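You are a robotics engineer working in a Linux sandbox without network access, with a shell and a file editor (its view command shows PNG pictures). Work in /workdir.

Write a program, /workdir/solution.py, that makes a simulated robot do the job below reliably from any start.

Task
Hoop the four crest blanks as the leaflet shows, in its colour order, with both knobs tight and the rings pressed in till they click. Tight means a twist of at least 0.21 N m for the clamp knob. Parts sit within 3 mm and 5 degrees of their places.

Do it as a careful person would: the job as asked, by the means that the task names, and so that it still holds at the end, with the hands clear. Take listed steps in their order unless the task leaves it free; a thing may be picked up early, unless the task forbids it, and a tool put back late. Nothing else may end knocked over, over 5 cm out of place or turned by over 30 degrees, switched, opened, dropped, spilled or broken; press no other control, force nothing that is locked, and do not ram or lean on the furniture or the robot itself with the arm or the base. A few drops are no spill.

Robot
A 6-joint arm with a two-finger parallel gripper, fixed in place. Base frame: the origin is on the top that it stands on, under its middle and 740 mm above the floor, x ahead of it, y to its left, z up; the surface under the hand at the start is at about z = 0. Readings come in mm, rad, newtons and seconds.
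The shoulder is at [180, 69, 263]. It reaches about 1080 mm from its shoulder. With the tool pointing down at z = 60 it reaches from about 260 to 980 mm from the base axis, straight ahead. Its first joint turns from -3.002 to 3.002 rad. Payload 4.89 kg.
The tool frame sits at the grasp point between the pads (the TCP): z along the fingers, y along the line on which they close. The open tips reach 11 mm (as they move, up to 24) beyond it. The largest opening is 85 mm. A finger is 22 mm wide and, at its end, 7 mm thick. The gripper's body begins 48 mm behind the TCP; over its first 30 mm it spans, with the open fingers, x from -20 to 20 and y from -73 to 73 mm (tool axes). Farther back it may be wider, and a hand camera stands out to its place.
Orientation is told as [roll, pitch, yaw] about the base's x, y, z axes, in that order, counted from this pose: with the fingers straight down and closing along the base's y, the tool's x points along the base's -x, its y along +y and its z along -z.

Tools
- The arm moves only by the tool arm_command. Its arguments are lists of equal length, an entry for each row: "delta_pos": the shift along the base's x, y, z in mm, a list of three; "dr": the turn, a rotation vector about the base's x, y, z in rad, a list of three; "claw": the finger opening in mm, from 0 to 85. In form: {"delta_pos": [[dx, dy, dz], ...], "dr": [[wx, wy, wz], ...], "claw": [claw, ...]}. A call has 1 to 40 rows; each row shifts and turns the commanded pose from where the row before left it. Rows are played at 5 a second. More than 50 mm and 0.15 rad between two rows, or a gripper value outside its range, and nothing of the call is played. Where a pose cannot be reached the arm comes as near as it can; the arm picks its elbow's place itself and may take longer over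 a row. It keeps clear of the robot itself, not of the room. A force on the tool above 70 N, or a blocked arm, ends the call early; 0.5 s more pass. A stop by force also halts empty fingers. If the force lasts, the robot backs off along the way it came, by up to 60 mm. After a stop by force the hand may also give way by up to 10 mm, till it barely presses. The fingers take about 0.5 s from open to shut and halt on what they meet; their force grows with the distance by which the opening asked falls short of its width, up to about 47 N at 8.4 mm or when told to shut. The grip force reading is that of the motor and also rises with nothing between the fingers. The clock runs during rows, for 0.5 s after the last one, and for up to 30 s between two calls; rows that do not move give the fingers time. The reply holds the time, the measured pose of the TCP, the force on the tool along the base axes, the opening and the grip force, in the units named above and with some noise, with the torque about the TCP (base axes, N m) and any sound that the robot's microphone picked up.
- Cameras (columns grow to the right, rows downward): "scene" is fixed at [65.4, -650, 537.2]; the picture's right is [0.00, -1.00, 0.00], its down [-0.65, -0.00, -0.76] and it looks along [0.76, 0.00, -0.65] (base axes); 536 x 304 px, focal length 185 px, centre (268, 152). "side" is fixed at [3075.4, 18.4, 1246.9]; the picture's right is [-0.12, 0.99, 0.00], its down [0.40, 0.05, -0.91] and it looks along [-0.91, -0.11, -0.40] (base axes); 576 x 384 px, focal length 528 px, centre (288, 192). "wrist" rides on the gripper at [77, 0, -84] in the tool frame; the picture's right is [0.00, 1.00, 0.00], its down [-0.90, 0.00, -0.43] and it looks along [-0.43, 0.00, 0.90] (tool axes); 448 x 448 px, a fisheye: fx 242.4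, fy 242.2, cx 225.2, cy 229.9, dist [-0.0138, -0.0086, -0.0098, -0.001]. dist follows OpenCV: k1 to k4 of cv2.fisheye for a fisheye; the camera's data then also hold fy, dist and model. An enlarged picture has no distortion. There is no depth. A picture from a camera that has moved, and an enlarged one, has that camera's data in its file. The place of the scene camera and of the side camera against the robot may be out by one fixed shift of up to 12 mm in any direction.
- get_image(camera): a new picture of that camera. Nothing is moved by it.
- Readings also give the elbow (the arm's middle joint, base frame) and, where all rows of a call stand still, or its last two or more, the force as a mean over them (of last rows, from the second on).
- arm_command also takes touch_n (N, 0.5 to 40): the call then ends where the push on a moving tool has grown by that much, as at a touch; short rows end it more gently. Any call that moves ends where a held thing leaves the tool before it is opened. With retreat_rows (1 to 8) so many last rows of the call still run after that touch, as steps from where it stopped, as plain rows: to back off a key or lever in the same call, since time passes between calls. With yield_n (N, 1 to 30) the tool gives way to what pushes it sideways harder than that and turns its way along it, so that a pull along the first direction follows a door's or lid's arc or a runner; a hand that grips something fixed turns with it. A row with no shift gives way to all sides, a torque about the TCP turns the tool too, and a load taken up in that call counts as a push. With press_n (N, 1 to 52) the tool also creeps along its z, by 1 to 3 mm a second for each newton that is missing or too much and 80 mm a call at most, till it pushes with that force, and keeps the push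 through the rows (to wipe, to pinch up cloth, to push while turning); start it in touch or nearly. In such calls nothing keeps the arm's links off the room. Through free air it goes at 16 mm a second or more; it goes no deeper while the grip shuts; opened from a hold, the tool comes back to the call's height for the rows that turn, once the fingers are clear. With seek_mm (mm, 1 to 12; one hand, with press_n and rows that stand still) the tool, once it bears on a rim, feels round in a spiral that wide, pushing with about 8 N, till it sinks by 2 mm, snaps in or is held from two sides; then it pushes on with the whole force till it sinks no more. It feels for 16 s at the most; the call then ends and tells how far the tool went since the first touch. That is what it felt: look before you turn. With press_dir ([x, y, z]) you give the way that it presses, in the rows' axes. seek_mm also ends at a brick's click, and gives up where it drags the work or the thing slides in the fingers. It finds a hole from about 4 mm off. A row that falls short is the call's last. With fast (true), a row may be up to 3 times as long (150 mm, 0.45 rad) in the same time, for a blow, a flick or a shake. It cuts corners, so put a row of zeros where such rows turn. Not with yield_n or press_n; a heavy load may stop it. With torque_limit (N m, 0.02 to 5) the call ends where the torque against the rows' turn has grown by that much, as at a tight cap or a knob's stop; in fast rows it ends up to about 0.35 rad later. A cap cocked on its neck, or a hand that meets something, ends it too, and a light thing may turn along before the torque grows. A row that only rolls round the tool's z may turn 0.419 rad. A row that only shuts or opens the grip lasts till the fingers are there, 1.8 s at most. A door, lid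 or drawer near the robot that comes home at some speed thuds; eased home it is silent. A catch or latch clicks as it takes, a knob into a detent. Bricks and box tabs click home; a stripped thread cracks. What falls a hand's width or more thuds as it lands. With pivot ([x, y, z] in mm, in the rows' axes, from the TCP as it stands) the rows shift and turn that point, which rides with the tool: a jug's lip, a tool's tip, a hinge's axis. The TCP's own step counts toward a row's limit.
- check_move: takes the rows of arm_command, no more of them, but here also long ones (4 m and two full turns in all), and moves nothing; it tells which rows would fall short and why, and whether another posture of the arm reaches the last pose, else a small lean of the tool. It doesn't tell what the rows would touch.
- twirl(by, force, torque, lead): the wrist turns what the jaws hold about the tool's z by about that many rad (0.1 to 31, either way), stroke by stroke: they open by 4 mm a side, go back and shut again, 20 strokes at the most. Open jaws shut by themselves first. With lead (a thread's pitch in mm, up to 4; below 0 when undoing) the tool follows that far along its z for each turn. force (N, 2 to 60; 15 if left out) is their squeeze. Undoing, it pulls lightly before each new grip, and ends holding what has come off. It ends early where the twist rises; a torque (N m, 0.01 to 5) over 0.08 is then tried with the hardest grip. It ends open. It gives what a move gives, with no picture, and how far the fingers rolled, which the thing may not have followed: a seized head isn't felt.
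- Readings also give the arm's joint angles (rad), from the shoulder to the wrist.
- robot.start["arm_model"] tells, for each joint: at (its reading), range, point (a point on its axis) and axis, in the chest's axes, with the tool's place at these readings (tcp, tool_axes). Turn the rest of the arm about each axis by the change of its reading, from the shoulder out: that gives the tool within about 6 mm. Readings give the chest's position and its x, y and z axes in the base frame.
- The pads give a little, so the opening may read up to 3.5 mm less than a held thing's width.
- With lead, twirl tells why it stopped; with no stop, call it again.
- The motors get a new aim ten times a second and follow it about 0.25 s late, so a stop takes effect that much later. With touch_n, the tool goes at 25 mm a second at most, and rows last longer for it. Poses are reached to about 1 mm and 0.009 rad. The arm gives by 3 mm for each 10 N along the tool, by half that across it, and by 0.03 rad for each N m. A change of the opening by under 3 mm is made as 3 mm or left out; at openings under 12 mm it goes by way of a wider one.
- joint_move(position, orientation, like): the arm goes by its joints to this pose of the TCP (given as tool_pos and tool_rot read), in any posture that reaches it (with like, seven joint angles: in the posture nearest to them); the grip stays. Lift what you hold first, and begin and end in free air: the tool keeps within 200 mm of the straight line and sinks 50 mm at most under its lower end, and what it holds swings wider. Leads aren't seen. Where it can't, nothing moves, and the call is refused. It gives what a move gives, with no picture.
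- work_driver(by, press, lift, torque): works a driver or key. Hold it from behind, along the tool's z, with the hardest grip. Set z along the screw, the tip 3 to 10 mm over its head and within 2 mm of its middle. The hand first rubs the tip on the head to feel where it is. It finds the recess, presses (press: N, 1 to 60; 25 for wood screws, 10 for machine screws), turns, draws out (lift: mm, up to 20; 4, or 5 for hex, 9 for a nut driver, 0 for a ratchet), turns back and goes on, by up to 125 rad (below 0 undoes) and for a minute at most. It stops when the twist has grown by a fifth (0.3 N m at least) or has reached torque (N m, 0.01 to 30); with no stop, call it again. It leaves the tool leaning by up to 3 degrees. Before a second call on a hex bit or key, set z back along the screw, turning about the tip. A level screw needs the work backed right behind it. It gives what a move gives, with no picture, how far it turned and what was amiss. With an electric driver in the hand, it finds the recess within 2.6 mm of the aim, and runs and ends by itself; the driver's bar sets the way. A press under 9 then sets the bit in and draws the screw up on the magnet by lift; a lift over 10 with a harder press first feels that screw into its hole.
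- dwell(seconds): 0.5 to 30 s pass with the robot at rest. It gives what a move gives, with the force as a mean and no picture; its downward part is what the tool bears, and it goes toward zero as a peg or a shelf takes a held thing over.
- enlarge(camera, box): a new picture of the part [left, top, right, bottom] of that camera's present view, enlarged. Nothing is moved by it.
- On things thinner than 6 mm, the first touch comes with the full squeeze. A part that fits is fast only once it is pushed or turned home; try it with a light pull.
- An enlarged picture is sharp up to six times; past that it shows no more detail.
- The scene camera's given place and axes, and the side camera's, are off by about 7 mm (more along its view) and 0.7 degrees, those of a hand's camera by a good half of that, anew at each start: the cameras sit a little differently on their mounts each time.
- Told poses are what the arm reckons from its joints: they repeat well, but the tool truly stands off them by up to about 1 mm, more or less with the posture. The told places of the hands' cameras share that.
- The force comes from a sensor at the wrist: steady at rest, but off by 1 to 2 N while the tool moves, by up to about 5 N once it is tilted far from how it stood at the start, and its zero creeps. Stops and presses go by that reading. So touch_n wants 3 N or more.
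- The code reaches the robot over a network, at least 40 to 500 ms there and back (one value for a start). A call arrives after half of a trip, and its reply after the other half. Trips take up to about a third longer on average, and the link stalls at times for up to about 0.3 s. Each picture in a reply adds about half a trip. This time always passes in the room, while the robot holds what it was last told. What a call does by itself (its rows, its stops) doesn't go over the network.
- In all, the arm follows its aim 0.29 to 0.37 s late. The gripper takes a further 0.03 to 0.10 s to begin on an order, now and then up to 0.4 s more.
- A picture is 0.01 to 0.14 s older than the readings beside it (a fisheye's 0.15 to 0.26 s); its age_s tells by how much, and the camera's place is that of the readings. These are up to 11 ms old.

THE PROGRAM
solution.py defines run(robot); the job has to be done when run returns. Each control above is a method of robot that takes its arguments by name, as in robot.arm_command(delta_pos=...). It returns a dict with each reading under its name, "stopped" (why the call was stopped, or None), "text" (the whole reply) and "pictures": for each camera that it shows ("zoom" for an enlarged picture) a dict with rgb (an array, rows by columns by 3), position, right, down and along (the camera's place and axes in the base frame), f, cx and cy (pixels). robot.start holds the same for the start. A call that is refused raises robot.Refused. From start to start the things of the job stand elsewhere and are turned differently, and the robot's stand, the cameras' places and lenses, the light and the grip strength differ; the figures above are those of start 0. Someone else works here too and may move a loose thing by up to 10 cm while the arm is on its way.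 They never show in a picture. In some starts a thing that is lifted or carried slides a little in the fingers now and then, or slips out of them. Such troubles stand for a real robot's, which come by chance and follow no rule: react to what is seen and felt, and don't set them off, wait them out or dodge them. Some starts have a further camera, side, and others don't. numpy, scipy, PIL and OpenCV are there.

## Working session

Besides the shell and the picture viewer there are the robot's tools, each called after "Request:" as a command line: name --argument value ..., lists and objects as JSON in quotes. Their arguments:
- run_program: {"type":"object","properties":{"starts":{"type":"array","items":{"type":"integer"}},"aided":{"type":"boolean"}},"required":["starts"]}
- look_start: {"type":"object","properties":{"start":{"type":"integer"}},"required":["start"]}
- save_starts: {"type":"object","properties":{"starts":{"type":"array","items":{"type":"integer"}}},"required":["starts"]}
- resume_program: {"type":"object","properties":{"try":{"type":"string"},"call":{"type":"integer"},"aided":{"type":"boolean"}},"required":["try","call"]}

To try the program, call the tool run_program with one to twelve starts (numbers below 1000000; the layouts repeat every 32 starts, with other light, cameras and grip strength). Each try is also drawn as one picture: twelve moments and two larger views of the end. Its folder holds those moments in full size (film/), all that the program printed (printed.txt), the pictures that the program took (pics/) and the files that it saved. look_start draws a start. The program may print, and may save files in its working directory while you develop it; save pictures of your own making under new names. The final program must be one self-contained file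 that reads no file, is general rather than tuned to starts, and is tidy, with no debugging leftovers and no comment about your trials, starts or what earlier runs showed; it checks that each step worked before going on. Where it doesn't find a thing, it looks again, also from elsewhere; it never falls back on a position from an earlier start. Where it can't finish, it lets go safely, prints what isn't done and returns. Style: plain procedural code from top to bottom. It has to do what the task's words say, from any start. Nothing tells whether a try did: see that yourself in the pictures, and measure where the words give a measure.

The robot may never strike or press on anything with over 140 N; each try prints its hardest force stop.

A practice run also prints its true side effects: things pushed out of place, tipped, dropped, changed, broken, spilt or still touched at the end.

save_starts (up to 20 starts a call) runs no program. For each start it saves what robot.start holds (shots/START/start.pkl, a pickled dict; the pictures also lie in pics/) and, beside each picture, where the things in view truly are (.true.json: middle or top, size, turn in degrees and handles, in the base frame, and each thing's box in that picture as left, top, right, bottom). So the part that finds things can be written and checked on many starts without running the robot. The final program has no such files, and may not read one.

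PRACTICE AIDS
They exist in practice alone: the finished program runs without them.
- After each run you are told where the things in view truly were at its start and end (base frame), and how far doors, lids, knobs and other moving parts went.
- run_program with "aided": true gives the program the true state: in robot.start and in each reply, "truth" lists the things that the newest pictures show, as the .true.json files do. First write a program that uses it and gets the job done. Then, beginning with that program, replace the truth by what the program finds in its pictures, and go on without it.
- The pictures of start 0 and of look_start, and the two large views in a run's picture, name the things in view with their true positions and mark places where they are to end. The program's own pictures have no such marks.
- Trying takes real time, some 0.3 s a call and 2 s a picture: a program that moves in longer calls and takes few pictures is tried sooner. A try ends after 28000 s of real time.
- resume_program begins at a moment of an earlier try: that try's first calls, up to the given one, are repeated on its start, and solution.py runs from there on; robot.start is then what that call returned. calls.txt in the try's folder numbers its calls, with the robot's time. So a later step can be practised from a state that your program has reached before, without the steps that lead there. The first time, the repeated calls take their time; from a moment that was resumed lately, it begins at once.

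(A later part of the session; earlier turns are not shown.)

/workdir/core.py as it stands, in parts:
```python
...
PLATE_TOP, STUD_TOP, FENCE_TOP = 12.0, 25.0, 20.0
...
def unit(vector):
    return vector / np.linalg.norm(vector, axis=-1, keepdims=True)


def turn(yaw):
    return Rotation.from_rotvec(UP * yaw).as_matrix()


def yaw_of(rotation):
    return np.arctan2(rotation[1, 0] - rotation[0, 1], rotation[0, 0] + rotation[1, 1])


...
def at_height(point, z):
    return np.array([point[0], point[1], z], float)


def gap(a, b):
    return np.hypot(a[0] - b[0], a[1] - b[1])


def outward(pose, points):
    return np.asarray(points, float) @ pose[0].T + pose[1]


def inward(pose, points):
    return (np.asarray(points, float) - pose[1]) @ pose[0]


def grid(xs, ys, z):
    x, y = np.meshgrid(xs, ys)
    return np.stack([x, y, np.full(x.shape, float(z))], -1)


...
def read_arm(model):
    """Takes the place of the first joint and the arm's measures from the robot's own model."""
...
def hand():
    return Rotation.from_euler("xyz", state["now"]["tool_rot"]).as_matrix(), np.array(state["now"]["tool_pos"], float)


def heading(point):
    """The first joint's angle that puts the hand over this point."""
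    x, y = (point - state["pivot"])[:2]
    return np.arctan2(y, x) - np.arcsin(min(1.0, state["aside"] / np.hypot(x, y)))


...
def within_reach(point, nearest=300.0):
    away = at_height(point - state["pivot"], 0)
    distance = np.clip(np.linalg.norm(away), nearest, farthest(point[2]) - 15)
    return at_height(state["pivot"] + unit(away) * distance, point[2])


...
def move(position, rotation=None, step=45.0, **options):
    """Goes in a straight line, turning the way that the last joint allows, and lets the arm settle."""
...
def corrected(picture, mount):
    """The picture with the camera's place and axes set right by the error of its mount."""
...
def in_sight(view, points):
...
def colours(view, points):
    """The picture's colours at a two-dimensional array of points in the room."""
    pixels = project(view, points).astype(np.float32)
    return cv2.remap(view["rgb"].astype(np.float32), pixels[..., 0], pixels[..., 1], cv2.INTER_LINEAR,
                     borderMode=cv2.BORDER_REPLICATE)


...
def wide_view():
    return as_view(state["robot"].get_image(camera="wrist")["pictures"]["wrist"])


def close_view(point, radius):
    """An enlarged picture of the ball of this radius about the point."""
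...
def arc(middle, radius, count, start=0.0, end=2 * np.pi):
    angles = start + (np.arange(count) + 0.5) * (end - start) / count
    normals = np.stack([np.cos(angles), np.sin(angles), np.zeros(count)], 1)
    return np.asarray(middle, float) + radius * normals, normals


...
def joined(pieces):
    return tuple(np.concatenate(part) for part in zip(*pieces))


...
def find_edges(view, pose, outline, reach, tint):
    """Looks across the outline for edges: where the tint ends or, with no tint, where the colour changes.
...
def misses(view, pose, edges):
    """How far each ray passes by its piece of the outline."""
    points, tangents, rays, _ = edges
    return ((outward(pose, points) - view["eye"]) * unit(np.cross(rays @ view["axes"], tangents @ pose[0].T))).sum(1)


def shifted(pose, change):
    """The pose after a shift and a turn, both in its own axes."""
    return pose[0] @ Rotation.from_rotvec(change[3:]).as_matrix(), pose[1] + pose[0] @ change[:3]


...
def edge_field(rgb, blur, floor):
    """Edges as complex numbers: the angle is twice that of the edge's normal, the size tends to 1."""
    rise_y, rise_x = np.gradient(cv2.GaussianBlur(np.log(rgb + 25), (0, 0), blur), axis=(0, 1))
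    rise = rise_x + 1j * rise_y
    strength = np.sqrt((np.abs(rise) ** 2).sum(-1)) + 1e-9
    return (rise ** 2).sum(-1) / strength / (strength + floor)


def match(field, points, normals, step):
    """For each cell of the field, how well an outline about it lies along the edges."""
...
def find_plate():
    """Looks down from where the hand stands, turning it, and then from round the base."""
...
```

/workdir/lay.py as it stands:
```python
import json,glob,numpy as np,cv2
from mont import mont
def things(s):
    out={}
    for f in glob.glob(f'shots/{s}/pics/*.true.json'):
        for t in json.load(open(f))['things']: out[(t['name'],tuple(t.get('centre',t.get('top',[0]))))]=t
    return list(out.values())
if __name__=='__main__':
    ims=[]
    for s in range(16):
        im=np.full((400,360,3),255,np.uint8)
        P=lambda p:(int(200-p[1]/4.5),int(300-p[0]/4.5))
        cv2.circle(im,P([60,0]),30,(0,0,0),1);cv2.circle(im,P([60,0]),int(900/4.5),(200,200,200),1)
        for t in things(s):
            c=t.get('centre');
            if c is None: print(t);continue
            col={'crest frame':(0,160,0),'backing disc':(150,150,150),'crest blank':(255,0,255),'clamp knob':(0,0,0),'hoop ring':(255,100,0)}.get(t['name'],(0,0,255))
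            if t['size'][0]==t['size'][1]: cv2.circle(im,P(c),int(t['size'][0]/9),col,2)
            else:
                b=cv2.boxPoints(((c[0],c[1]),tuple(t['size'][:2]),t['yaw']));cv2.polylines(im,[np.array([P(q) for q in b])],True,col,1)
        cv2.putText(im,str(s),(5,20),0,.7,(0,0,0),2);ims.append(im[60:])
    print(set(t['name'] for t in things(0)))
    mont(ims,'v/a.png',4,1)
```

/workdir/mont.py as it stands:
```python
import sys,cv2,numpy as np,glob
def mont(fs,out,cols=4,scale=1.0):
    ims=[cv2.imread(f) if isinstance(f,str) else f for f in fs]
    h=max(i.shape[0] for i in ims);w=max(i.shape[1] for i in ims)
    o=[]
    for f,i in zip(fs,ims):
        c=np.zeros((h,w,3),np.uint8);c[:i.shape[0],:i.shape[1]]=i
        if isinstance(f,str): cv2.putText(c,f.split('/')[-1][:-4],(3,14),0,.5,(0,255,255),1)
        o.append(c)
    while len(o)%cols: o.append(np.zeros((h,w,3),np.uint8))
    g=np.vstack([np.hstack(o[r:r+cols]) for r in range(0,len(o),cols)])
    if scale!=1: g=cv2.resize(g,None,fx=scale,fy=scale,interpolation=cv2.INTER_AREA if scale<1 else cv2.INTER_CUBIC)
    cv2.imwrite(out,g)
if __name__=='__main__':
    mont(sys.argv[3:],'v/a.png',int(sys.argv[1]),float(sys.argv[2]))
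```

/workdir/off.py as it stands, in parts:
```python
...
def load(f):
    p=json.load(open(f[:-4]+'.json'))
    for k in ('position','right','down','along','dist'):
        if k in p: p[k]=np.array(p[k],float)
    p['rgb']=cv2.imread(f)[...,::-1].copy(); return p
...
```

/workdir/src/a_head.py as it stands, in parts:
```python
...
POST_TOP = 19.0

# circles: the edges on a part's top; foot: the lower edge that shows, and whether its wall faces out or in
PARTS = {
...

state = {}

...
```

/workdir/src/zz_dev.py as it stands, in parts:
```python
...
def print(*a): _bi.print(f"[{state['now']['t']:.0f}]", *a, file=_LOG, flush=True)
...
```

View /workdir/v/a.png

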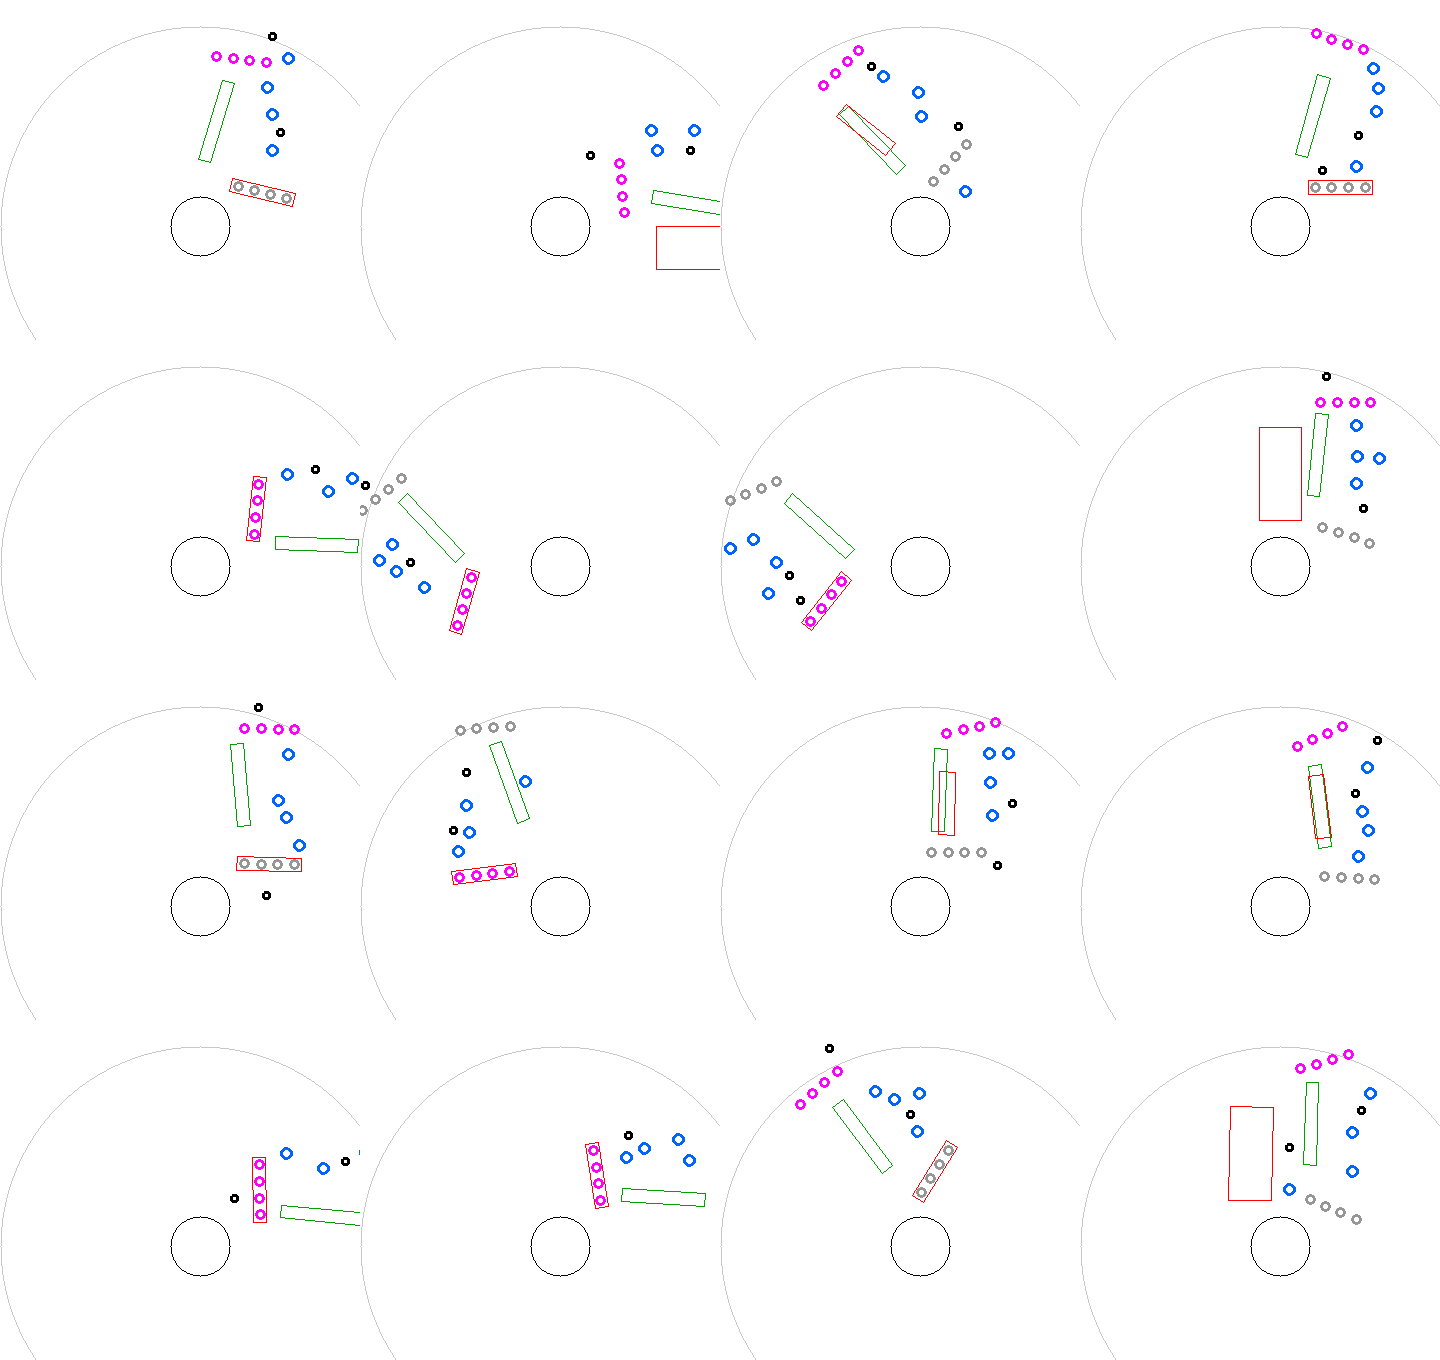

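```bash
cd /workdir
cat > src/f_parts.py <<'E'


# ---------------------------------------------------------------- finding the parts

def hue_of(rgb):
    """A colour's direction on the colour wheel, as long as the colour is strong."""
    return (rgb @ np.exp(2j * np.pi * np.arange(3) / 3)) / (rgb.mean(-1) + 20)


def chart(views, middle, size, z, rims, step=1.25):
    """Lays the views over one level plane. Gives its points, how well the rims fit about each, and its colours."""
    local = grid(np.arange(-size[0], size[0], step), np.arange(-size[1], size[1], step), z)
    points = outward((state["plate"][0], at_height(middle, 0)), local)
    outline = joined([arc([0, 0, 0], radius, 64) for radius in rims])
    total, scores, paint = 1e-9, 0.0, 0.0
    for view in views:
        coarse = points[::4, ::4]
        steep = unit(view["eye"] - coarse)[..., 2]
        seen = cv2.resize(np.float32(in_sight(view, coarse)), points.shape[1::-1])
        weight = cv2.blur(seen, (int(2 * max(rims) / step),) * 2) ** 4 * cv2.resize(steep ** 4, points.shape[1::-1])
        rgb = colours(view, points)
        scores = scores + weight * match(edge_field(rgb, 0.8, 0.03) * seen, *outline, step)
        paint = paint + weight[..., None] * rgb
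        total = total + weight
    return points, scores / (total + 0.01), paint / total[..., None]


def sightings(views, kind, middle, size):
    """Where parts of this kind seem to lie in the views, the likeliest first, each as (score, place, colour)."""
    part = PARTS[kind]
    points, scores, paint = chart(views, middle, size, part["rest"] + part["height"], part["rims"])
    found = []
    for cell in np.argwhere((scores == ndimage.maximum_filter(scores, 17)) & (scores > 0.2)):
        near = tuple(slice(max(0, i - 24), i + 25) for i in cell)
        distance = np.linalg.norm(points[near] - points[tuple(cell)], axis=-1)
        inner, outer = part["face"]
        colour = np.median(paint[near][(distance >= inner) & (distance < outer)], 0)
        found.append((float(scores[tuple(cell)]), points[tuple(cell)], colour))
    return sorted(found, key=lambda sighting: -sighting[0])
E
python3 - <<'E'
import re
s=open('/workdir/src/a_head.py').read()
i=s.index('# circles:');j=s.index('state = {}')
s=s[:i]+'''# Radii: circles are the edges on a part's top and rims those that show from afar; foot is the lower edge that
# shows, with its wall facing out (1) or in (-1); face is the band that has the part's colour.
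PARTS = {
    "knob": {"width": 31.5, "height": 22.0, "rest": 0.0, "circles": (4.35, 15.0), "rims": (15.3,),
             "foot": (15.7, 1), "face": (6, 13)},
    "backing": {"width": 44.0, "height": 2.0, "rest": POST_TOP, "circles": (22.0,), "rims": (22.0,),
                "foot": (22.0, 1), "face": (0, 17)},
    "blank": {"width": 44.0, "height": 3.0, "rest": POST_TOP, "circles": (19.5, 21.9), "rims": (22.0,),
              "foot": (21.9, 1), "face": (0, 17)},
    "ring": {"width": 52.0, "height": 15.0, "rest": 0.0, "circles": (18.2,), "rims": (18.2, 25.0),
             "foot": (18.3, -1), "face": (19.5, 23.5)},
}

'''+s[j:]
open('/workdir/src/a_head.py','w').write(s)
E
cat src/[a-y]*.py > core.py
cat > t6.py <<'E'
from core import *
import pickle,time,sys
from lay import things
np.set_printoptions(suppress=True,precision=2,linewidth=200)
N={'ring':'hoop ring','knob':'clamp knob','blank':'crest blank','backing':'backing disc'}
for s in map(int,sys.argv[1:]):
    d=pickle.load(open(f'runs/009_start{s}/dump.pkl','rb'));state.update(d['state'])
    views=[v for v in d['views'][-5:] if v.get('dist') is not None]
    T=things(s)
    for kind in PARTS:
        t=time.time();f=sightings(views,kind,state['plate'][1],(560,380));o=[]
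        for sc,p,c in f[:12]:
            n=[x['name'] for x in T if gap(x['centre'],p)<9]
            o.append(('*' if N[kind] in n else (n[0][-4:] if n else '-'))+f"{sc:.2f}:{c.mean():.0f}:{abs(hue_of(c)):.2f}")
        print(s,kind,f'{time.time()-t:.1f}s',*o)
E
python3 t6.py 0 1 2 3 4 5 6 7
```

```text
0 knob 0.4s -0.68:49:0.12 ring0.59:93:0.01 *0.58:88:0.07 ring0.58:116:0.06 *0.57:96:0.05 ring0.56:83:0.02 ring0.55:86:0.02 -0.54:64:0.08 -0.52:68:0.10 -0.51:68:0.07 lank0.41:155:0.75 -0.37:100:0.44
0 backing 0.4s *0.76:250:0.01 *0.75:251:0.01 *0.75:248:0.02 *0.71:245:0.04 lank0.70:100:0.44 ring0.69:121:0.06 ring0.67:91:0.01 ring0.66:99:0.01 ring0.66:87:0.02 lank0.65:109:0.34 lank0.56:155:0.75 lank0.55:102:0.88
0 blank 0.4s disc0.77:250:0.01 disc0.76:251:0.01 disc0.75:248:0.02 disc0.72:245:0.04 *0.71:100:0.44 ring0.67:120:0.07 ring0.66:99:0.01 ring0.64:92:0.02 *0.64:109:0.34 ring0.64:87:0.02 -0.56:70:0.11 *0.55:155:0.75
0 ring 0.4s *0.73:191:0.03 *0.70:179:0.02 *0.70:170:0.03 *0.70:175:0.02 lank0.52:99:0.08 lank0.49:103:0.21 disc0.47:207:0.09 lank0.47:125:0.58 disc0.46:196:0.10 disc0.45:218:0.09 disc0.45:185:0.16 knob0.43:130:0.05
1 knob 0.4s *0.61:86:0.08 *0.56:97:0.08 ring0.54:102:0.11 -0.53:72:0.09 -0.52:69:0.13 -0.48:76:0.13 ring0.48:108:0.10 -0.47:66:0.11 ring0.46:116:0.10 lank0.41:140:0.65 lank0.39:99:0.58 ring0.39:149:0.08
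1 backing 0.4s *0.76:240:0.05 lank0.74:100:0.57 *0.73:241:0.04 *0.72:237:0.04 *0.70:239:0.04 ring0.69:108:0.10 lank0.67:107:0.43 lank0.63:140:0.64 ring0.60:113:0.10 ring0.58:116:0.09 ring0.57:143:0.09 -0.55:74:0.11
1 blank 0.5s disc0.76:240:0.05 *0.72:100:0.57 disc0.72:241:0.05 disc0.70:237:0.04 disc0.70:239:0.05 ring0.67:108:0.10 *0.66:107:0.43 *0.62:140:0.64 ring0.58:114:0.10 ring0.56:116:0.10 ring0.55:141:0.09 -0.53:76:0.11
1 ring 0.4s *0.74:190:0.10 *0.70:189:0.10 *0.68:187:0.09 *0.62:187:0.10 lank0.58:99:0.15 lank0.56:101:0.15 lank0.54:109:0.45 disc0.52:188:0.05 -0.52:109:0.35 disc0.50:192:0.06 disc0.50:199:0.05 -0.47:99:0.39
2 knob 0.4s *0.75:128:0.02 *0.62:121:0.02 ring0.56:113:0.05 -0.53:89:0.18 -0.52:86:0.14 -0.51:139:0.06 ring0.50:126:0.04 -0.49:89:0.23 ring0.48:160:0.02 ring0.47:120:0.04 -0.42:93:0.17 lank0.41:128:0.48
2 backing 0.4s *0.71:254:0.00 *0.71:254:0.00 lank0.70:129:0.47 *0.66:254:0.00 lank0.66:141:0.34 ring0.64:127:0.04 *0.63:250:0.02 lank0.58:132:0.77 ring0.56:117:0.05 ring0.55:122:0.04 lank0.53:193:0.65 -0.53:90:0.20
2 blank 0.4s disc0.72:254:0.00 disc0.71:254:0.00 *0.70:129:0.47 disc0.66:254:0.00 *0.65:141:0.34 disc0.63:250:0.02 ring0.62:130:0.04 *0.57:132:0.76 ring0.54:119:0.05 ring0.54:126:0.04 -0.53:91:0.22 *0.53:193:0.65
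2 ring 0.4s *0.72:218:0.03 *0.68:204:0.04 *0.63:190:0.05 *0.57:216:0.03 lank0.51:126:0.12 lank0.50:131:0.15 -0.49:131:0.39 disc0.48:213:0.08 lank0.48:128:0.55 disc0.47:218:0.08 disc0.47:221:0.07 -0.46:129:0.36
3 knob 0.4s *0.54:94:0.01 -0.53:75:0.07 ring0.49:103:0.02 ring0.46:168:0.01 ring0.46:171:0.01 -0.46:97:0.23 ring0.45:155:0.02 -0.44:110:0.20 -0.42:108:0.11 -0.42:85:0.06 -0.42:113:0.14 -0.41:105:0.16
3 backing 0.4s ring0.71:178:0.01 lank0.69:111:0.49 ring0.68:150:0.02 ring0.67:107:0.02 lank0.66:126:0.37 ring0.63:172:0.02 *0.62:237:0.01 *0.61:244:0.01 -0.59:77:0.10 *0.58:250:0.01 lank0.56:124:0.79 lank0.54:184:0.66
3 blank 0.4s ring0.70:175:0.01 *0.69:111:0.48 ring0.68:106:0.02 *0.65:126:0.37 ring0.64:150:0.02 disc0.63:237:0.01 disc0.62:244:0.01 ring0.60:171:0.01 disc0.58:250:0.01 -0.58:77:0.10 *0.55:124:0.79 *0.52:184:0.66
3 ring 0.4s -0.62:173:0.03 *0.62:166:0.03 *0.55:160:0.03 *0.54:173:0.02 -0.51:109:0.16 lank0.51:116:0.18 -0.49:115:0.35 lank0.48:118:0.60 -0.47:159:0.53 -0.44:115:0.31 -0.40:116:0.35 -0.40:117:0.34
4 knob 0.4s *0.71:129:0.00 *0.68:82:0.02 ring0.62:101:0.02 ring0.59:110:0.01 -0.56:84:0.08 -0.55:87:0.10 ring0.51:147:0.01 -0.48:91:0.09 -0.47:84:0.11 ring0.45:162:0.01 lank0.42:185:0.70 lank0.41:128:0.49
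4 backing 0.4s *0.79:254:0.00 *0.79:253:0.00 lank0.79:128:0.49 *0.79:252:0.01 *0.78:254:0.00 lank0.76:143:0.37 ring0.72:114:0.01 lank0.70:134:0.83 ring0.70:103:0.02 lank0.64:186:0.70 ring0.58:154:0.01 ring0.58:159:0.01
4 blank 0.4s disc0.79:254:0.00 *0.78:128:0.49 disc0.78:252:0.01 disc0.77:254:0.00 disc0.77:253:0.00 *0.76:143:0.37 *0.70:134:0.83 ring0.70:115:0.01 ring0.68:103:0.02 *0.64:186:0.70 ring0.57:154:0.01 ring0.57:156:0.01
4 ring 0.4s *0.83:222:0.01 *0.79:208:0.02 *0.70:240:0.01 *0.69:223:0.01 lank0.55:129:0.13 lank0.54:135:0.17 disc0.52:212:0.10 lank0.51:129:0.57 lank0.51:154:0.52 disc0.51:220:0.08 disc0.50:223:0.07 -0.50:130:0.39
5 knob 0.4s *0.59:94:0.11 *0.48:108:0.10 -0.47:148:0.06 ring0.44:129:0.07 -0.43:86:0.28 -0.42:170:0.12 lank0.41:130:0.34 ring0.41:115:0.08 -0.40:63:0.14 ring0.39:121:0.12 lank0.38:182:0.76 lank0.37:118:0.39
5 backing 0.4s *0.73:253:0.02 *0.71:252:0.02 lank0.71:118:0.39 *0.67:251:0.03 lank0.66:131:0.33 *0.65:250:0.04 lank0.57:130:0.92 lank0.57:182:0.74 -0.57:73:0.17 -0.56:80:0.16 -0.56:91:0.26 -0.55:66:0.19
5 blank 0.4s disc0.70:252:0.02 *0.70:118:0.39 disc0.67:252:0.02 *0.65:131:0.32 disc0.60:251:0.03 disc0.59:250:0.04 -0.59:68:0.20 -0.57:80:0.16 -0.56:74:0.18 -0.56:92:0.26 *0.56:130:0.92 *0.54:181:0.74
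5 ring 0.4s *0.58:210:0.07 *0.57:209:0.07 *0.55:195:0.07 lank0.53:123:0.22 lank0.53:144:0.60 lank0.53:118:0.12 disc0.51:215:0.18 *0.49:221:0.06 disc0.49:206:0.19 disc0.49:213:0.20 disc0.49:196:0.18 -0.46:118:0.35
6 knob 0.4s *0.64:102:0.08 -0.62:76:0.22 -0.61:93:0.15 *0.56:104:0.09 ring0.55:99:0.08 ring0.53:107:0.07 ring0.52:110:0.09 -0.50:85:0.16 ring0.48:115:0.07 -0.47:93:0.18 lank0.40:109:0.39 lank0.37:122:0.32
6 backing 0.4s lank0.75:109:0.39 lank0.74:122:0.32 ring0.71:102:0.07 lank0.70:119:0.90 ring0.70:111:0.08 *0.70:244:0.02 *0.67:245:0.02 ring0.67:111:0.07 ring0.65:129:0.07 lank0.65:177:0.73 *0.63:245:0.02 *0.62:247:0.02
6 blank 0.4s *0.76:109:0.40 *0.74:122:0.32 disc0.71:244:0.02 ring0.70:102:0.07 ring0.70:110:0.08 *0.69:119:0.90 disc0.68:245:0.02 ring0.64:111:0.07 *0.64:177:0.72 disc0.64:245:0.02 disc0.62:247:0.02 ring0.62:129:0.07
6 ring 0.4s *0.74:200:0.06 *0.73:200:0.06 *0.69:195:0.06 *0.68:189:0.06 lank0.55:106:0.10 lank0.54:111:0.20 lank0.53:145:0.61 lank0.52:113:0.67 disc0.48:191:0.17 knob0.46:136:0.07 disc0.46:199:0.15 -0.46:129:0.34
7 knob 0.4s -0.53:100:0.08 -0.45:111:0.08 -0.45:137:0.14 -0.39:81:0.20 -0.39:109:0.07 -0.38:108:0.09 -0.37:81:0.28 -0.36:138:0.66 lank0.36:111:0.32 -0.35:113:0.08 -0.35:81:0.23 -0.33:88:0.28
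7 backing 0.4s -0.69:111:0.32 -0.61:127:0.27 -0.59:223:0.10 -0.58:219:0.12 -0.55:102:0.07 -0.52:137:0.66 -0.51:210:0.13 -0.38:109:0.07 -0.37:116:0.07 -0.36:200:0.18 -0.35:165:0.59 -0.34:89:0.29
7 blank 0.4s *0.68:111:0.32 -0.61:127:0.27 -0.59:223:0.10 -0.58:219:0.12 -0.53:102:0.07 -0.51:137:0.67 -0.50:210:0.13 -0.36:110:0.07 -0.36:200:0.18 -0.35:165:0.58 -0.34:117:0.07 -0.33:85:0.28
7 ring 0.4s -0.56:186:0.08 -0.49:111:0.11 -0.48:174:0.07 -0.45:161:0.07 -0.44:120:0.21 disc0.41:198:0.17 -0.40:179:0.24 -0.38:185:0.20 -0.37:136:0.49 -0.36:184:0.09 -0.31:142:0.49 -0.29:180:0.21
```

```bash
cd /workdir && cat >> src/e_survey.py <<'E'


def calibrate():
    """Views the fence's ends from several sides, and fits the plate's pose and the error of the camera's mount."""
    ends = sorted((outward(state["plate"], [x, 35, FENCE_TOP]) for x in (-120, 120)), key=lambda end: -gap(end, state["pivot"]))
    views = []
    for end, stations in zip(ends, (((2.3, 220), (0.8, 80), (-0.8, 220), (-2.3, 80)),
                                    ((-2.3, 220), (-0.8, 80), (0.8, 220), (2.3, 80)))):
        for swing, z in stations:
            move(within_reach(at_height(end, z)), turn(heading(end) + swing))
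            views.append(close_view(end, 30 + z / 3))
    scale = np.array([4, 4, 4, 0.01, 0.01, 0.01, 1, 1, 0.01])
    plate = state["plate"]

    def trial(values):
        values = values * scale
        return [corrected(view, values[:6]) for view in views], shifted(plate, np.r_[values[6:8], 0, 0, 0, values[8]])

    values = np.zeros(9)
    for reach in (16, 8, 4, 2, 1, 1):
        seen, pose = trial(values)
        edges = [find_edges(view, pose, fence_outline, reach, redness) for view in seen]

        def residuals(values):
            seen, pose = trial(values)
            return np.concatenate([misses(view, pose, edge) for view, edge in zip(seen, edges)] + [0.2 * values[:6]])

        result = least_squares(residuals, values, loss="cauchy", f_scale=reach / 3)
        values = result.x
    share = (np.abs(result.fun) < 0.5).sum() / (6 + sum(edge[3] for edge in edges))
    print("calibrate", share, values * scale * [1, 1, 1, 1e3, 1e3, 1e3, 1, 1, 1e3], np.median(np.abs(result.fun)))  #DEV
    state["mount"], state["plate"] = (values * scale)[:6], trial(values)[1]
    return share > 0.6
E
cat > src/z_dev0.py <<'E'


def run(robot):
    state.update(robot=robot, now=robot.start, claw=85.0, mount=np.zeros(6))
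    state["aim"] = hand()
    read_arm(robot.start["arm_model"])
    lens = corrected(robot.start["pictures"]["wrist"], state["mount"])
    state["lens"] = dict(lens, eye=inward(hand(), lens["eye"]), axes=lens["axes"] @ hand()[0])
    state["plate"] = find_plate()
    calibrate()
    plate = state["plate"]
    toward = turn(yaw_of(plate[0]) + np.pi / 2)
    move(at_height(hand()[1], 260))
    for x in sorted((0, -260, 260), key=lambda x: gap(outward(plate, [x, 0, 0]), state["pivot"])):
        move(within_reach(outward(plate, [x, -20, 260])), toward)
        wide_view()
    move(within_reach(outward(plate, [100, 20, 260])), toward)
    close_view(outward(plate, [130, 210, 60]), 130)
    move(within_reach(outward(plate, [0, -20, 300])), turn(yaw_of(toward) + np.pi))
    wide_view()
    print("plate", plate[1].round(), np.degrees(yaw_of(plate[0])).round(1))
E
cat > mk.sh <<'E'
#!/bin/sh
cd /workdir; cat src/[a-y]*.py > core.py; cat core.py src/${1:-z_run.py} src/zz_dev.py > solution.py; python3 -m py_compile solution.py
E
chmod +x mk.sh; ./mk.sh z_dev0.py; cat lg.sh
```

```text
d=${1:-$(ls -d runs/* | tail -1)}; sed 's/tool_//g; s/; it has an f, cx and cy of its own//; s/finger_force/ff/;s/stopped=None//;s/ft_force/F/;s/ft_torque/T/;s/the force on the tool changed by as much as was asked/TOUCH/g' $d/log.txt | grep -v ^zoom | cut -c1-${2:-260}
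```

Request:
run_program --starts '[7,3,9,14]' --aided true

```text
start 7: the program ran to its end; ended at 53 s after 30 calls; force stops 0; side effects: none; picture: runs/010_start7/film.png
truly, at the start (base frame, mm): crest frame middle [563.0, -170.0, 20.0], turned 174.0 degrees; backing disc middle [166.0, -404.0, 20.0], turned -19.0 degrees; crest blank middle [800.0, -258.0, 21.0], turned 0.0 degrees; backing disc middle [190.0, -333.0, 20.0], turned -19.0 degrees; crest blank middle [800.0, -408.0, 21.0], turned 0.0 degrees; backing disc middle [214.0, -262.0, 20.0], turned -19.0 degrees; crest blank middle [800.0, -183.0, 21.0], turned 0.0 degrees; backing disc middle [238.0, -191.0, 20.0], turned -19.0 degrees; crest blank middle [800.0, -333.0, 21.0], turned 0.0 degrees; clamp knob middle [323.0, -374.0, 11.0], turned 105.0 degrees; clamp knob middle [918.0, -211.0, 11.0], turned -76.0 degrees; hoop ring middle [434.0, -346.0, 7.0], turned -97.0 degrees; hoop ring middle [545.0, -446.0, 7.0], turned 118.0 degrees; hoop ring middle [556.0, -350.0, 7.0], turned -178.0 degrees; hoop ring middle [694.0, -346.0, 7.0], turned 173.0 degrees; hooping leaflet middle [478.0, -2.0, 133.0], turned 0.0 degrees
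truly, at the end (base frame, mm): crest frame middle [563.0, -170.0, 20.0], turned 174.0 degrees; backing disc middle [166.0, -404.0, 20.0], turned -19.0 degrees; crest blank middle [800.0, -258.0, 21.0], turned 0.0 degrees; backing disc middle [190.0, -333.0, 20.0], turned -19.0 degrees; crest blank middle [800.0, -408.0, 21.0], turned 0.0 degrees; backing disc middle [214.0, -262.0, 20.0], turned -19.0 degrees; crest blank middle [800.0, -183.0, 21.0], turned 0.0 degrees; backing disc middle [238.0, -191.0, 20.0], turned -19.0 degrees; crest blank middle [800.0, -333.0, 21.0], turned 0.0 degrees; clamp knob middle [323.0, -374.0, 11.0], turned 105.0 degrees; clamp knob middle [918.0, -211.0, 11.0], turned -76.0 degrees; hoop ring middle [434.0, -346.0, 7.0], turned -97.0 degrees; hoop ring middle [545.0, -446.0, 7.0], turned 118.0 degrees; hoop ring middle [556.0, -350.0, 7.0], turned -178.0 degrees; hoop ring middle [694.0, -346.0, 7.0], turned 173.0 degrees; frame rest middle [526.0, -154.0, 6.0], turned 2.0 degrees

start 3: the program ran to its end; ended at 59 s after 30 calls; force stops 0; side effects: none; picture: runs/010_start3/film.png
truly, at the start (base frame, mm): crest frame middle [556.0, -147.0, 19.0], turned 164.0 degrees; backing disc middle [236.0, -383.0, 20.0], turned 0.0 degrees; crest blank middle [904.0, -233.0, 21.0], turned -18.0 degrees; backing disc middle [236.0, -308.0, 20.0], turned 0.0 degrees; crest blank middle [857.0, -375.0, 21.0], turned -18.0 degrees; backing disc middle [236.0, -233.0, 20.0], turned 0.0 degrees; crest blank middle [928.0, -162.0, 21.0], turned -18.0 degrees; backing disc middle [237.0, -158.0, 20.0], turned 0.0 degrees; crest blank middle [881.0, -304.0, 21.0], turned -18.0 degrees; clamp knob middle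 [312.0, -189.0, 11.0], turned 24.0 degrees; clamp knob middle [471.0, -354.0, 11.0], turned -12.0 degrees; hoop ring middle [681.0, -441.0, 7.0], turned 154.0 degrees; hoop ring middle [333.0, -345.0, 7.0], turned -47.0 degrees; hoop ring middle [580.0, -436.0, 7.0], turned 3.0 degrees; hoop ring middle [772.0, -420.0, 7.0], turned 11.0 degrees; backing board middle [236.0, -271.0, 10.0], turned 0.0 degrees
truly, at the end (base frame, mm): crest frame middle [556.0, -147.0, 19.0], turned 164.0 degrees; backing disc middle [236.0, -383.0, 20.0], turned 0.0 degrees; crest blank middle [904.0, -233.0, 21.0], turned -18.0 degrees; backing disc middle [236.0, -308.0, 20.0], turned 0.0 degrees; crest blank middle [857.0, -375.0, 21.0], turned -18.0 degrees; backing disc middle [236.0, -233.0, 20.0], turned 0.0 degrees; crest blank middle [928.0, -162.0, 21.0], turned -18.0 degrees; backing disc middle [237.0, -158.0, 20.0], turned 0.0 degrees; crest blank middle [881.0, -304.0, 21.0], turned -18.0 degrees; clamp knob middle [312.0, -189.0, 11.0], turned 24.0 degrees; clamp knob middle [471.0, -354.0, 11.0], turned -12.0 degrees; hoop ring middle [681.0, -441.0, 7.0], turned 154.0 degrees; hoop ring middle [333.0, -345.0, 7.0], turned -47.0 degrees; hoop ring middle [580.0, -436.0, 7.0], turned 3.0 degrees; hoop ring middle [772.0, -420.0, 7.0], turned 11.0 degrees; frame rest middle [535.0, -113.0, 6.0], turned -16.0 degrees

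start 9: the program ran to its end; ended at 54 s after 30 calls; force stops 0; side effects: none; picture: runs/010_start9/film.png
truly, at the start (base frame, mm): crest frame middle [620.0, 227.0, 20.0], turned 20.0 degrees; backing disc middle [853.0, 449.0, 20.0], turned -175.0 degrees; crest blank middle [211.0, 303.0, 21.0], turned -173.0 degrees; backing disc middle [860.0, 374.0, 20.0], turned -175.0 degrees; crest blank middle [192.0, 452.0, 21.0], turned -173.0 degrees; backing disc middle [866.0, 299.0, 20.0], turned -175.0 degrees; crest blank middle [220.0, 228.0, 21.0], turned -173.0 degrees; backing disc middle [873.0, 225.0, 20.0], turned -175.0 degrees; crest blank middle [201.0, 377.0, 21.0], turned -173.0 degrees; clamp knob middle [666.0, 420.0, 11.0], turned -19.0 degrees; clamp knob middle [401.0, 479.0, 11.0], turned 35.0 degrees; hoop ring middle [514.0, 423.0, 7.0], turned 140.0 degrees; hoop ring middle [308.0, 456.0, 7.0], turned -43.0 degrees; hoop ring middle [625.0, 156.0, 7.0], turned 103.0 degrees; hoop ring middle [392.0, 407.0, 7.0], turned -2.0 degrees; blank board middle [206.0, 340.0, 10.0], turned -173.0 degrees
truly, at the end (base frame, mm): crest frame middle [620.0, 227.0, 20.0], turned 20.0 degrees; backing disc middle [853.0, 449.0, 20.0], turned -175.0 degrees; crest blank middle [211.0, 303.0, 21.0], turned -173.0 degrees; backing disc middle [860.0, 374.0, 20.0], turned -175.0 degrees; crest blank middle [192.0, 452.0, 21.0], turned -173.0 degrees; backing disc middle [866.0, 299.0, 20.0], turned -175.0 degrees; crest blank middle [220.0, 228.0, 21.0], turned -173.0 degrees; backing disc middle [873.0, 225.0, 20.0], turned -175.0 degrees; crest blank middle [201.0, 377.0, 21.0], turned -173.0 degrees; clamp knob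 middle [666.0, 420.0, 11.0], turned -19.0 degrees; clamp knob middle [401.0, 479.0, 11.0], turned 35.0 degrees; hoop ring middle [514.0, 423.0, 7.0], turned 140.0 degrees; hoop ring middle [308.0, 456.0, 7.0], turned -43.0 degrees; hoop ring middle [625.0, 156.0, 7.0], turned 103.0 degrees; hoop ring middle [392.0, 407.0, 7.0], turned -2.0 degrees; frame rest middle [658.0, 242.0, 6.0], turned -176.0 degrees

start 14: the program ran to its end; ended at 56 s after 30 calls; force stops 0; side effects: none; picture: runs/010_start14/film.png
truly, at the start (base frame, mm): crest frame middle [556.0, 257.0, 20.0], turned -143.0 degrees; backing disc middle [494.0, -128.0, 20.0], turned 58.0 degrees; crest blank middle [750.0, 484.0, 21.0], turned 41.0 degrees; backing disc middle [431.0, -88.0, 20.0], turned 58.0 degrees; crest blank middle [850.0, 372.0, 21.0], turned 41.0 degrees; backing disc middle [368.0, -48.0, 20.0], turned 58.0 degrees; crest blank middle [701.0, 540.0, 21.0], turned 41.0 degrees; backing disc middle [304.0, -8.0, 20.0], turned 58.0 degrees; crest blank middle [800.0, 428.0, 21.0], turned 41.0 degrees; clamp knob middle [656.0, 44.0, 11.0], turned 138.0 degrees; clamp knob middle [952.0, 409.0, 11.0], turned -122.0 degrees; hoop ring middle [580.0, 11.0, 7.0], turned -63.0 degrees; hoop ring middle [750.0, 1.0, 7.0], turned -7.0 degrees; hoop ring middle [721.0, 115.0, 7.0], turned -122.0 degrees; hoop ring middle [760.0, 199.0, 7.0], turned -140.0 degrees; backing board middle [399.0, -68.0, 10.0], turned 58.0 degrees
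truly, at the end (base frame, mm): crest frame middle [556.0, 257.0, 20.0], turned -143.0 degrees; backing disc middle [494.0, -128.0, 20.0], turned 58.0 degrees; crest blank middle [750.0, 484.0, 21.0], turned 41.0 degrees; backing disc middle [431.0, -88.0, 20.0], turned 58.0 degrees; crest blank middle [850.0, 372.0, 21.0], turned 41.0 degrees; backing disc middle [368.0, -48.0, 20.0], turned 58.0 degrees; crest blank middle [701.0, 540.0, 21.0], turned 41.0 degrees; backing disc middle [304.0, -8.0, 20.0], turned 58.0 degrees; crest blank middle [800.0, 428.0, 21.0], turned 41.0 degrees; clamp knob middle [656.0, 44.0, 11.0], turned 138.0 degrees; clamp knob middle [952.0, 409.0, 11.0], turned -122.0 degrees; hoop ring middle [580.0, 11.0, 7.0], turned -63.0 degrees; hoop ring middle [750.0, 1.0, 7.0], turned -7.0 degrees; hoop ring middle [721.0, 115.0, 7.0], turned -122.0 degrees; hoop ring middle [760.0, 199.0, 7.0], turned -140.0 degrees; frame rest middle [539.0, 223.0, 6.0], turned 38.0 degrees
```

```bash
cd /workdir && tail -n 3 runs/010_start*/log.txt; cat > t6.py <<'E'
from core import *
import pickle,time,sys
np.set_printoptions(suppress=True,precision=2,linewidth=200)
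N={'ring':'hoop ring','knob':'clamp knob','blank':'crest blank','backing':'backing disc'}
for s in sys.argv[1:]:
    d=pickle.load(open(f'{s}/dump.pkl','rb'));state.update(d['state'])
    views=[v for v in d['views'][-5:] if v.get('dist') is not None]
    T=d['truth0'];T=T['things'] if isinstance(T,dict) else T
    for kind in PARTS:
        t=time.time();f=sightings(views,kind,state['plate'][1],(560,380));o=[]
        for sc,p,c in f[:9]:
            n=[x for x in T if gap(x['centre'],p)<9 and 'board' not in x['name']]
            o.append(('*%d,%d:'%tuple(np.round((p-n[0]['centre'])[:2])) if n and n[0]['name']==N[kind] else (n[0]['name'][-4:] if n else '-'))+f"{sc:.2f}:{c.mean():.0f}")
        print(s[9:],kind,*o)
E
python3 t6.py runs/010_start*; python3 mont.py 4 .8 $(ls runs/010_start7/pics/*.png | tail -13 | head -12)
```

```text
==> runs/010_start14/log.txt <==
[37] calibrate 0.7513020833333334 [  0.31  -7.46  -7.3  -26.89  -9.54   2.35  -8.8   -7.4   -7.03] 0.17319389792578122
[56] plate [619. 160.   0.] 45.0

==> runs/010_start3/log.txt <==
[39] calibrate 0.7054054054054054 [  0.54  -0.18   2.95  -8.65   3.14   6.76   2.07 -10.    -3.27] 0.12308427045122661
[59] plate [ 549. -275.    0.] -0.1

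==> runs/010_start7/log.txt <==
[34] calibrate 0.7766871165644171 [  5.25   2.66 -15.99 -24.66  10.5    0.92  13.69   4.17  -6.13] 0.14481908369258978
[52] plate [ 501. -274.    0.] -0.0

==> runs/010_start9/log.txt <==
[31] calibrate 0.7554038680318543 [ -0.1   -3.92 -20.37 -29.01   1.4    2.91  -0.98  -1.33   0.12] 0.27691978940399053
[54] plate [550. 326.   0.] -180.0
start14 knob -0.66:85 *1,-4:0.63:114 -0.61:90 -0.61:90 *7,3:0.58:107 ring0.55:149 -0.55:102 ring0.54:123 ring0.50:142
start14 backing ring0.75:127 ring0.69:153 ring0.69:148 lank0.67:122 ring0.67:154 lank0.64:132 *-6,1:0.64:254 *3,-3:0.60:255 *1,-2:0.60:255
start14 blank ring0.75:126 *4,3:0.69:122 ring0.69:147 ring0.69:152 ring0.68:154 disc0.66:254 *3,6:0.65:132 disc0.61:255 disc0.61:255
start14 ring *4,-1:0.72:203 *0,-3:0.67:183 *6,-4:0.67:210 *5,2:0.62:195 lank0.51:116 lank0.49:120 -0.46:122 -0.45:128 -0.45:122
start3 knob -0.65:60 -0.63:76 *-4,-1:0.59:95 -0.58:76 ring0.56:89 ring0.55:138 *1,2:0.55:69 -0.53:74 ring0.53:161
start3 backing lank0.75:109 ring0.75:98 lank0.74:123 *-5,4:0.71:228 ring0.69:151 *-4,2:0.68:235 *-3,-3:0.67:226 ring0.67:144 lank0.66:119
start3 blank *1,-2:0.76:109 *2,-1:0.74:123 ring0.74:97 disc0.73:228 disc0.70:235 ring0.70:150 disc0.70:226 disc0.68:231 ring0.65:143
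start3 ring *-6,-1:0.68:154 *-5,-5:0.67:173 *-2,-5:0.60:184 *-1,-4:0.58:189 -0.52:116 lank0.52:104 lank0.52:111 -0.50:150 -0.49:105
start7 knob -0.65:56 *8,3:0.63:81 -0.59:57 ring0.58:98 -0.57:57 *-5,-2:0.57:102 -0.57:60 ring0.56:95 ring0.51:148
start7 backing lank0.71:106 ring0.69:97 lank0.69:118 ring0.69:107 ring0.68:113 *-2,-1:0.65:247 *-3,-2:0.65:247 lank0.64:112 lank0.62:164
start7 blank *3,-2:0.72:107 *3,-1:0.70:118 ring0.69:96 ring0.68:113 ring0.67:107 disc0.67:247 disc0.66:247 *3,3:0.65:112 *4,4:0.63:164
start7 ring *2,-1:0.67:174 *-2,-2:0.66:167 *0,-2:0.65:173 *2,-4:0.59:190 lank0.52:103 lank0.50:111 -0.48:131 lank0.47:110 -0.46:98
start9 knob ring0.62:67 -0.59:51 ring0.56:86 -0.56:54 *4,5:0.54:75 ring0.54:83 *3,6:0.54:82 -0.52:58 ring0.49:88
start9 backing ring0.71:88 ring0.71:70 ring0.70:91 ring0.68:90 lank0.66:89 *2,6:0.65:232 *1,4:0.64:232 lank0.60:102 *4,0:0.59:234
start9 blank ring0.72:70 ring0.72:88 ring0.70:90 ring0.68:88 *-3,5:0.66:89 disc0.65:233 disc0.65:232 *-5,3:0.61:102 disc0.60:234
start9 ring *-2,6:0.69:144 *4,-3:0.67:141 *-1,6:0.60:131 *-6,4:0.60:142 lank0.49:84 lank0.44:94 knob0.42:123 disc0.41:175 -0.41:115
```

View /workdir/v/a.png

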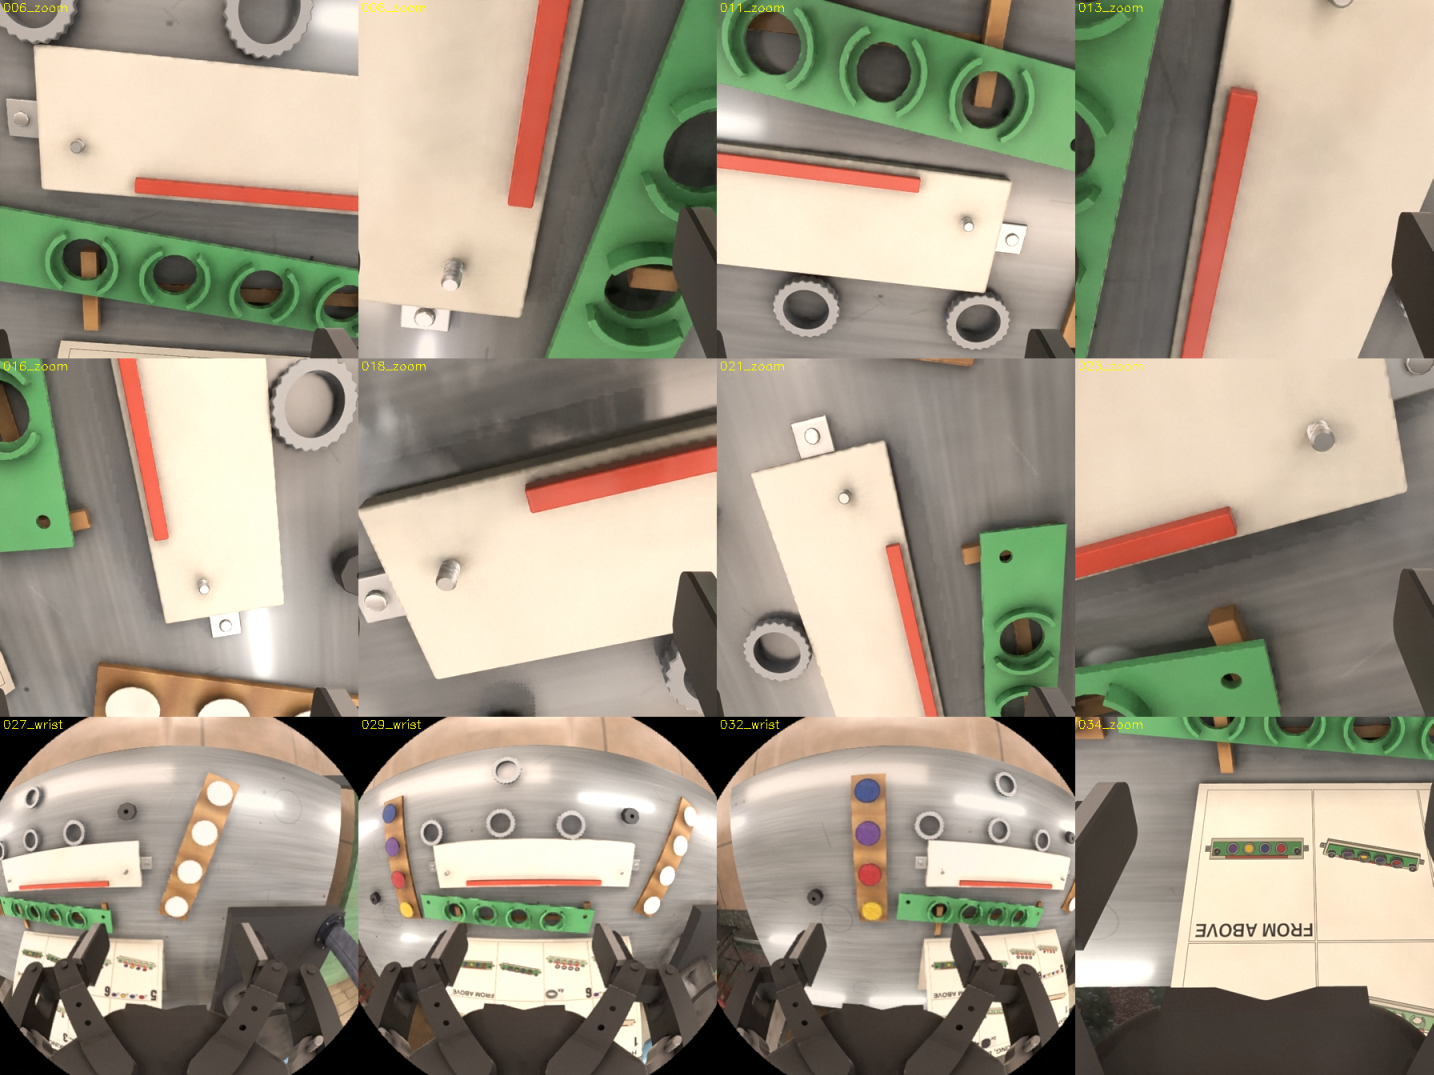

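```bash
cd /workdir && cat > src/z_dev1.py <<'E'


def run(robot):
    state.update(robot=robot, now=robot.start, claw=85.0, mount=np.zeros(6))
    state["aim"] = hand()
    read_arm(robot.start["arm_model"])
    lens = corrected(robot.start["pictures"]["wrist"], state["mount"])
    state["lens"] = dict(lens, eye=inward(hand(), lens["eye"]), axes=lens["axes"] @ hand()[0])
    plate = state["plate"] = find_plate()
    ends = sorted((outward(plate, [x, 35, FENCE_TOP]) for x in (-130, 130)), key=lambda end: -gap(end, state["pivot"]))
    mid = (ends[0] + ends[1]) / 2
    for swing in (2.3, 0.8, -0.8, -2.3):
        R = turn(heading(mid) + swing)
        move(at_height(mid + R[:, 0] * 45, 170), R)
        wide_view()['tag'] = ('W', swing)
        for e in ends: close_view(e, 45)['tag'] = ('M', swing)
    for k, end in enumerate(ends):
        for swing in (-2.3, -0.8, 0.8, 2.3)[::1 - 2 * k]:
            move(at_height(end, 70), turn(heading(end) + swing))
            close_view(end, 55)['tag'] = ('L%d' % k, swing)
    toward = turn(yaw_of(plate[0]) + np.pi / 2)
    move(at_height(hand()[1], 260))
    for x in sorted((0, -260, 260), key=lambda x: gap(outward(plate, [x, 0, 0]), state["pivot"])):
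        move(within_reach(outward(plate, [x, -20, 260])), toward)
        wide_view()['tag'] = ('S', x)
    move(within_reach(outward(plate, [100, 20, 260])), toward)
    close_view(outward(plate, [130, 210, 60]), 130)
    move(within_reach(outward(plate, [0, -20, 300])), turn(yaw_of(toward) + np.pi))
    wide_view()['tag'] = ('S', 1)
E
./mk.sh z_dev1.py
```

```text
(no output)
```

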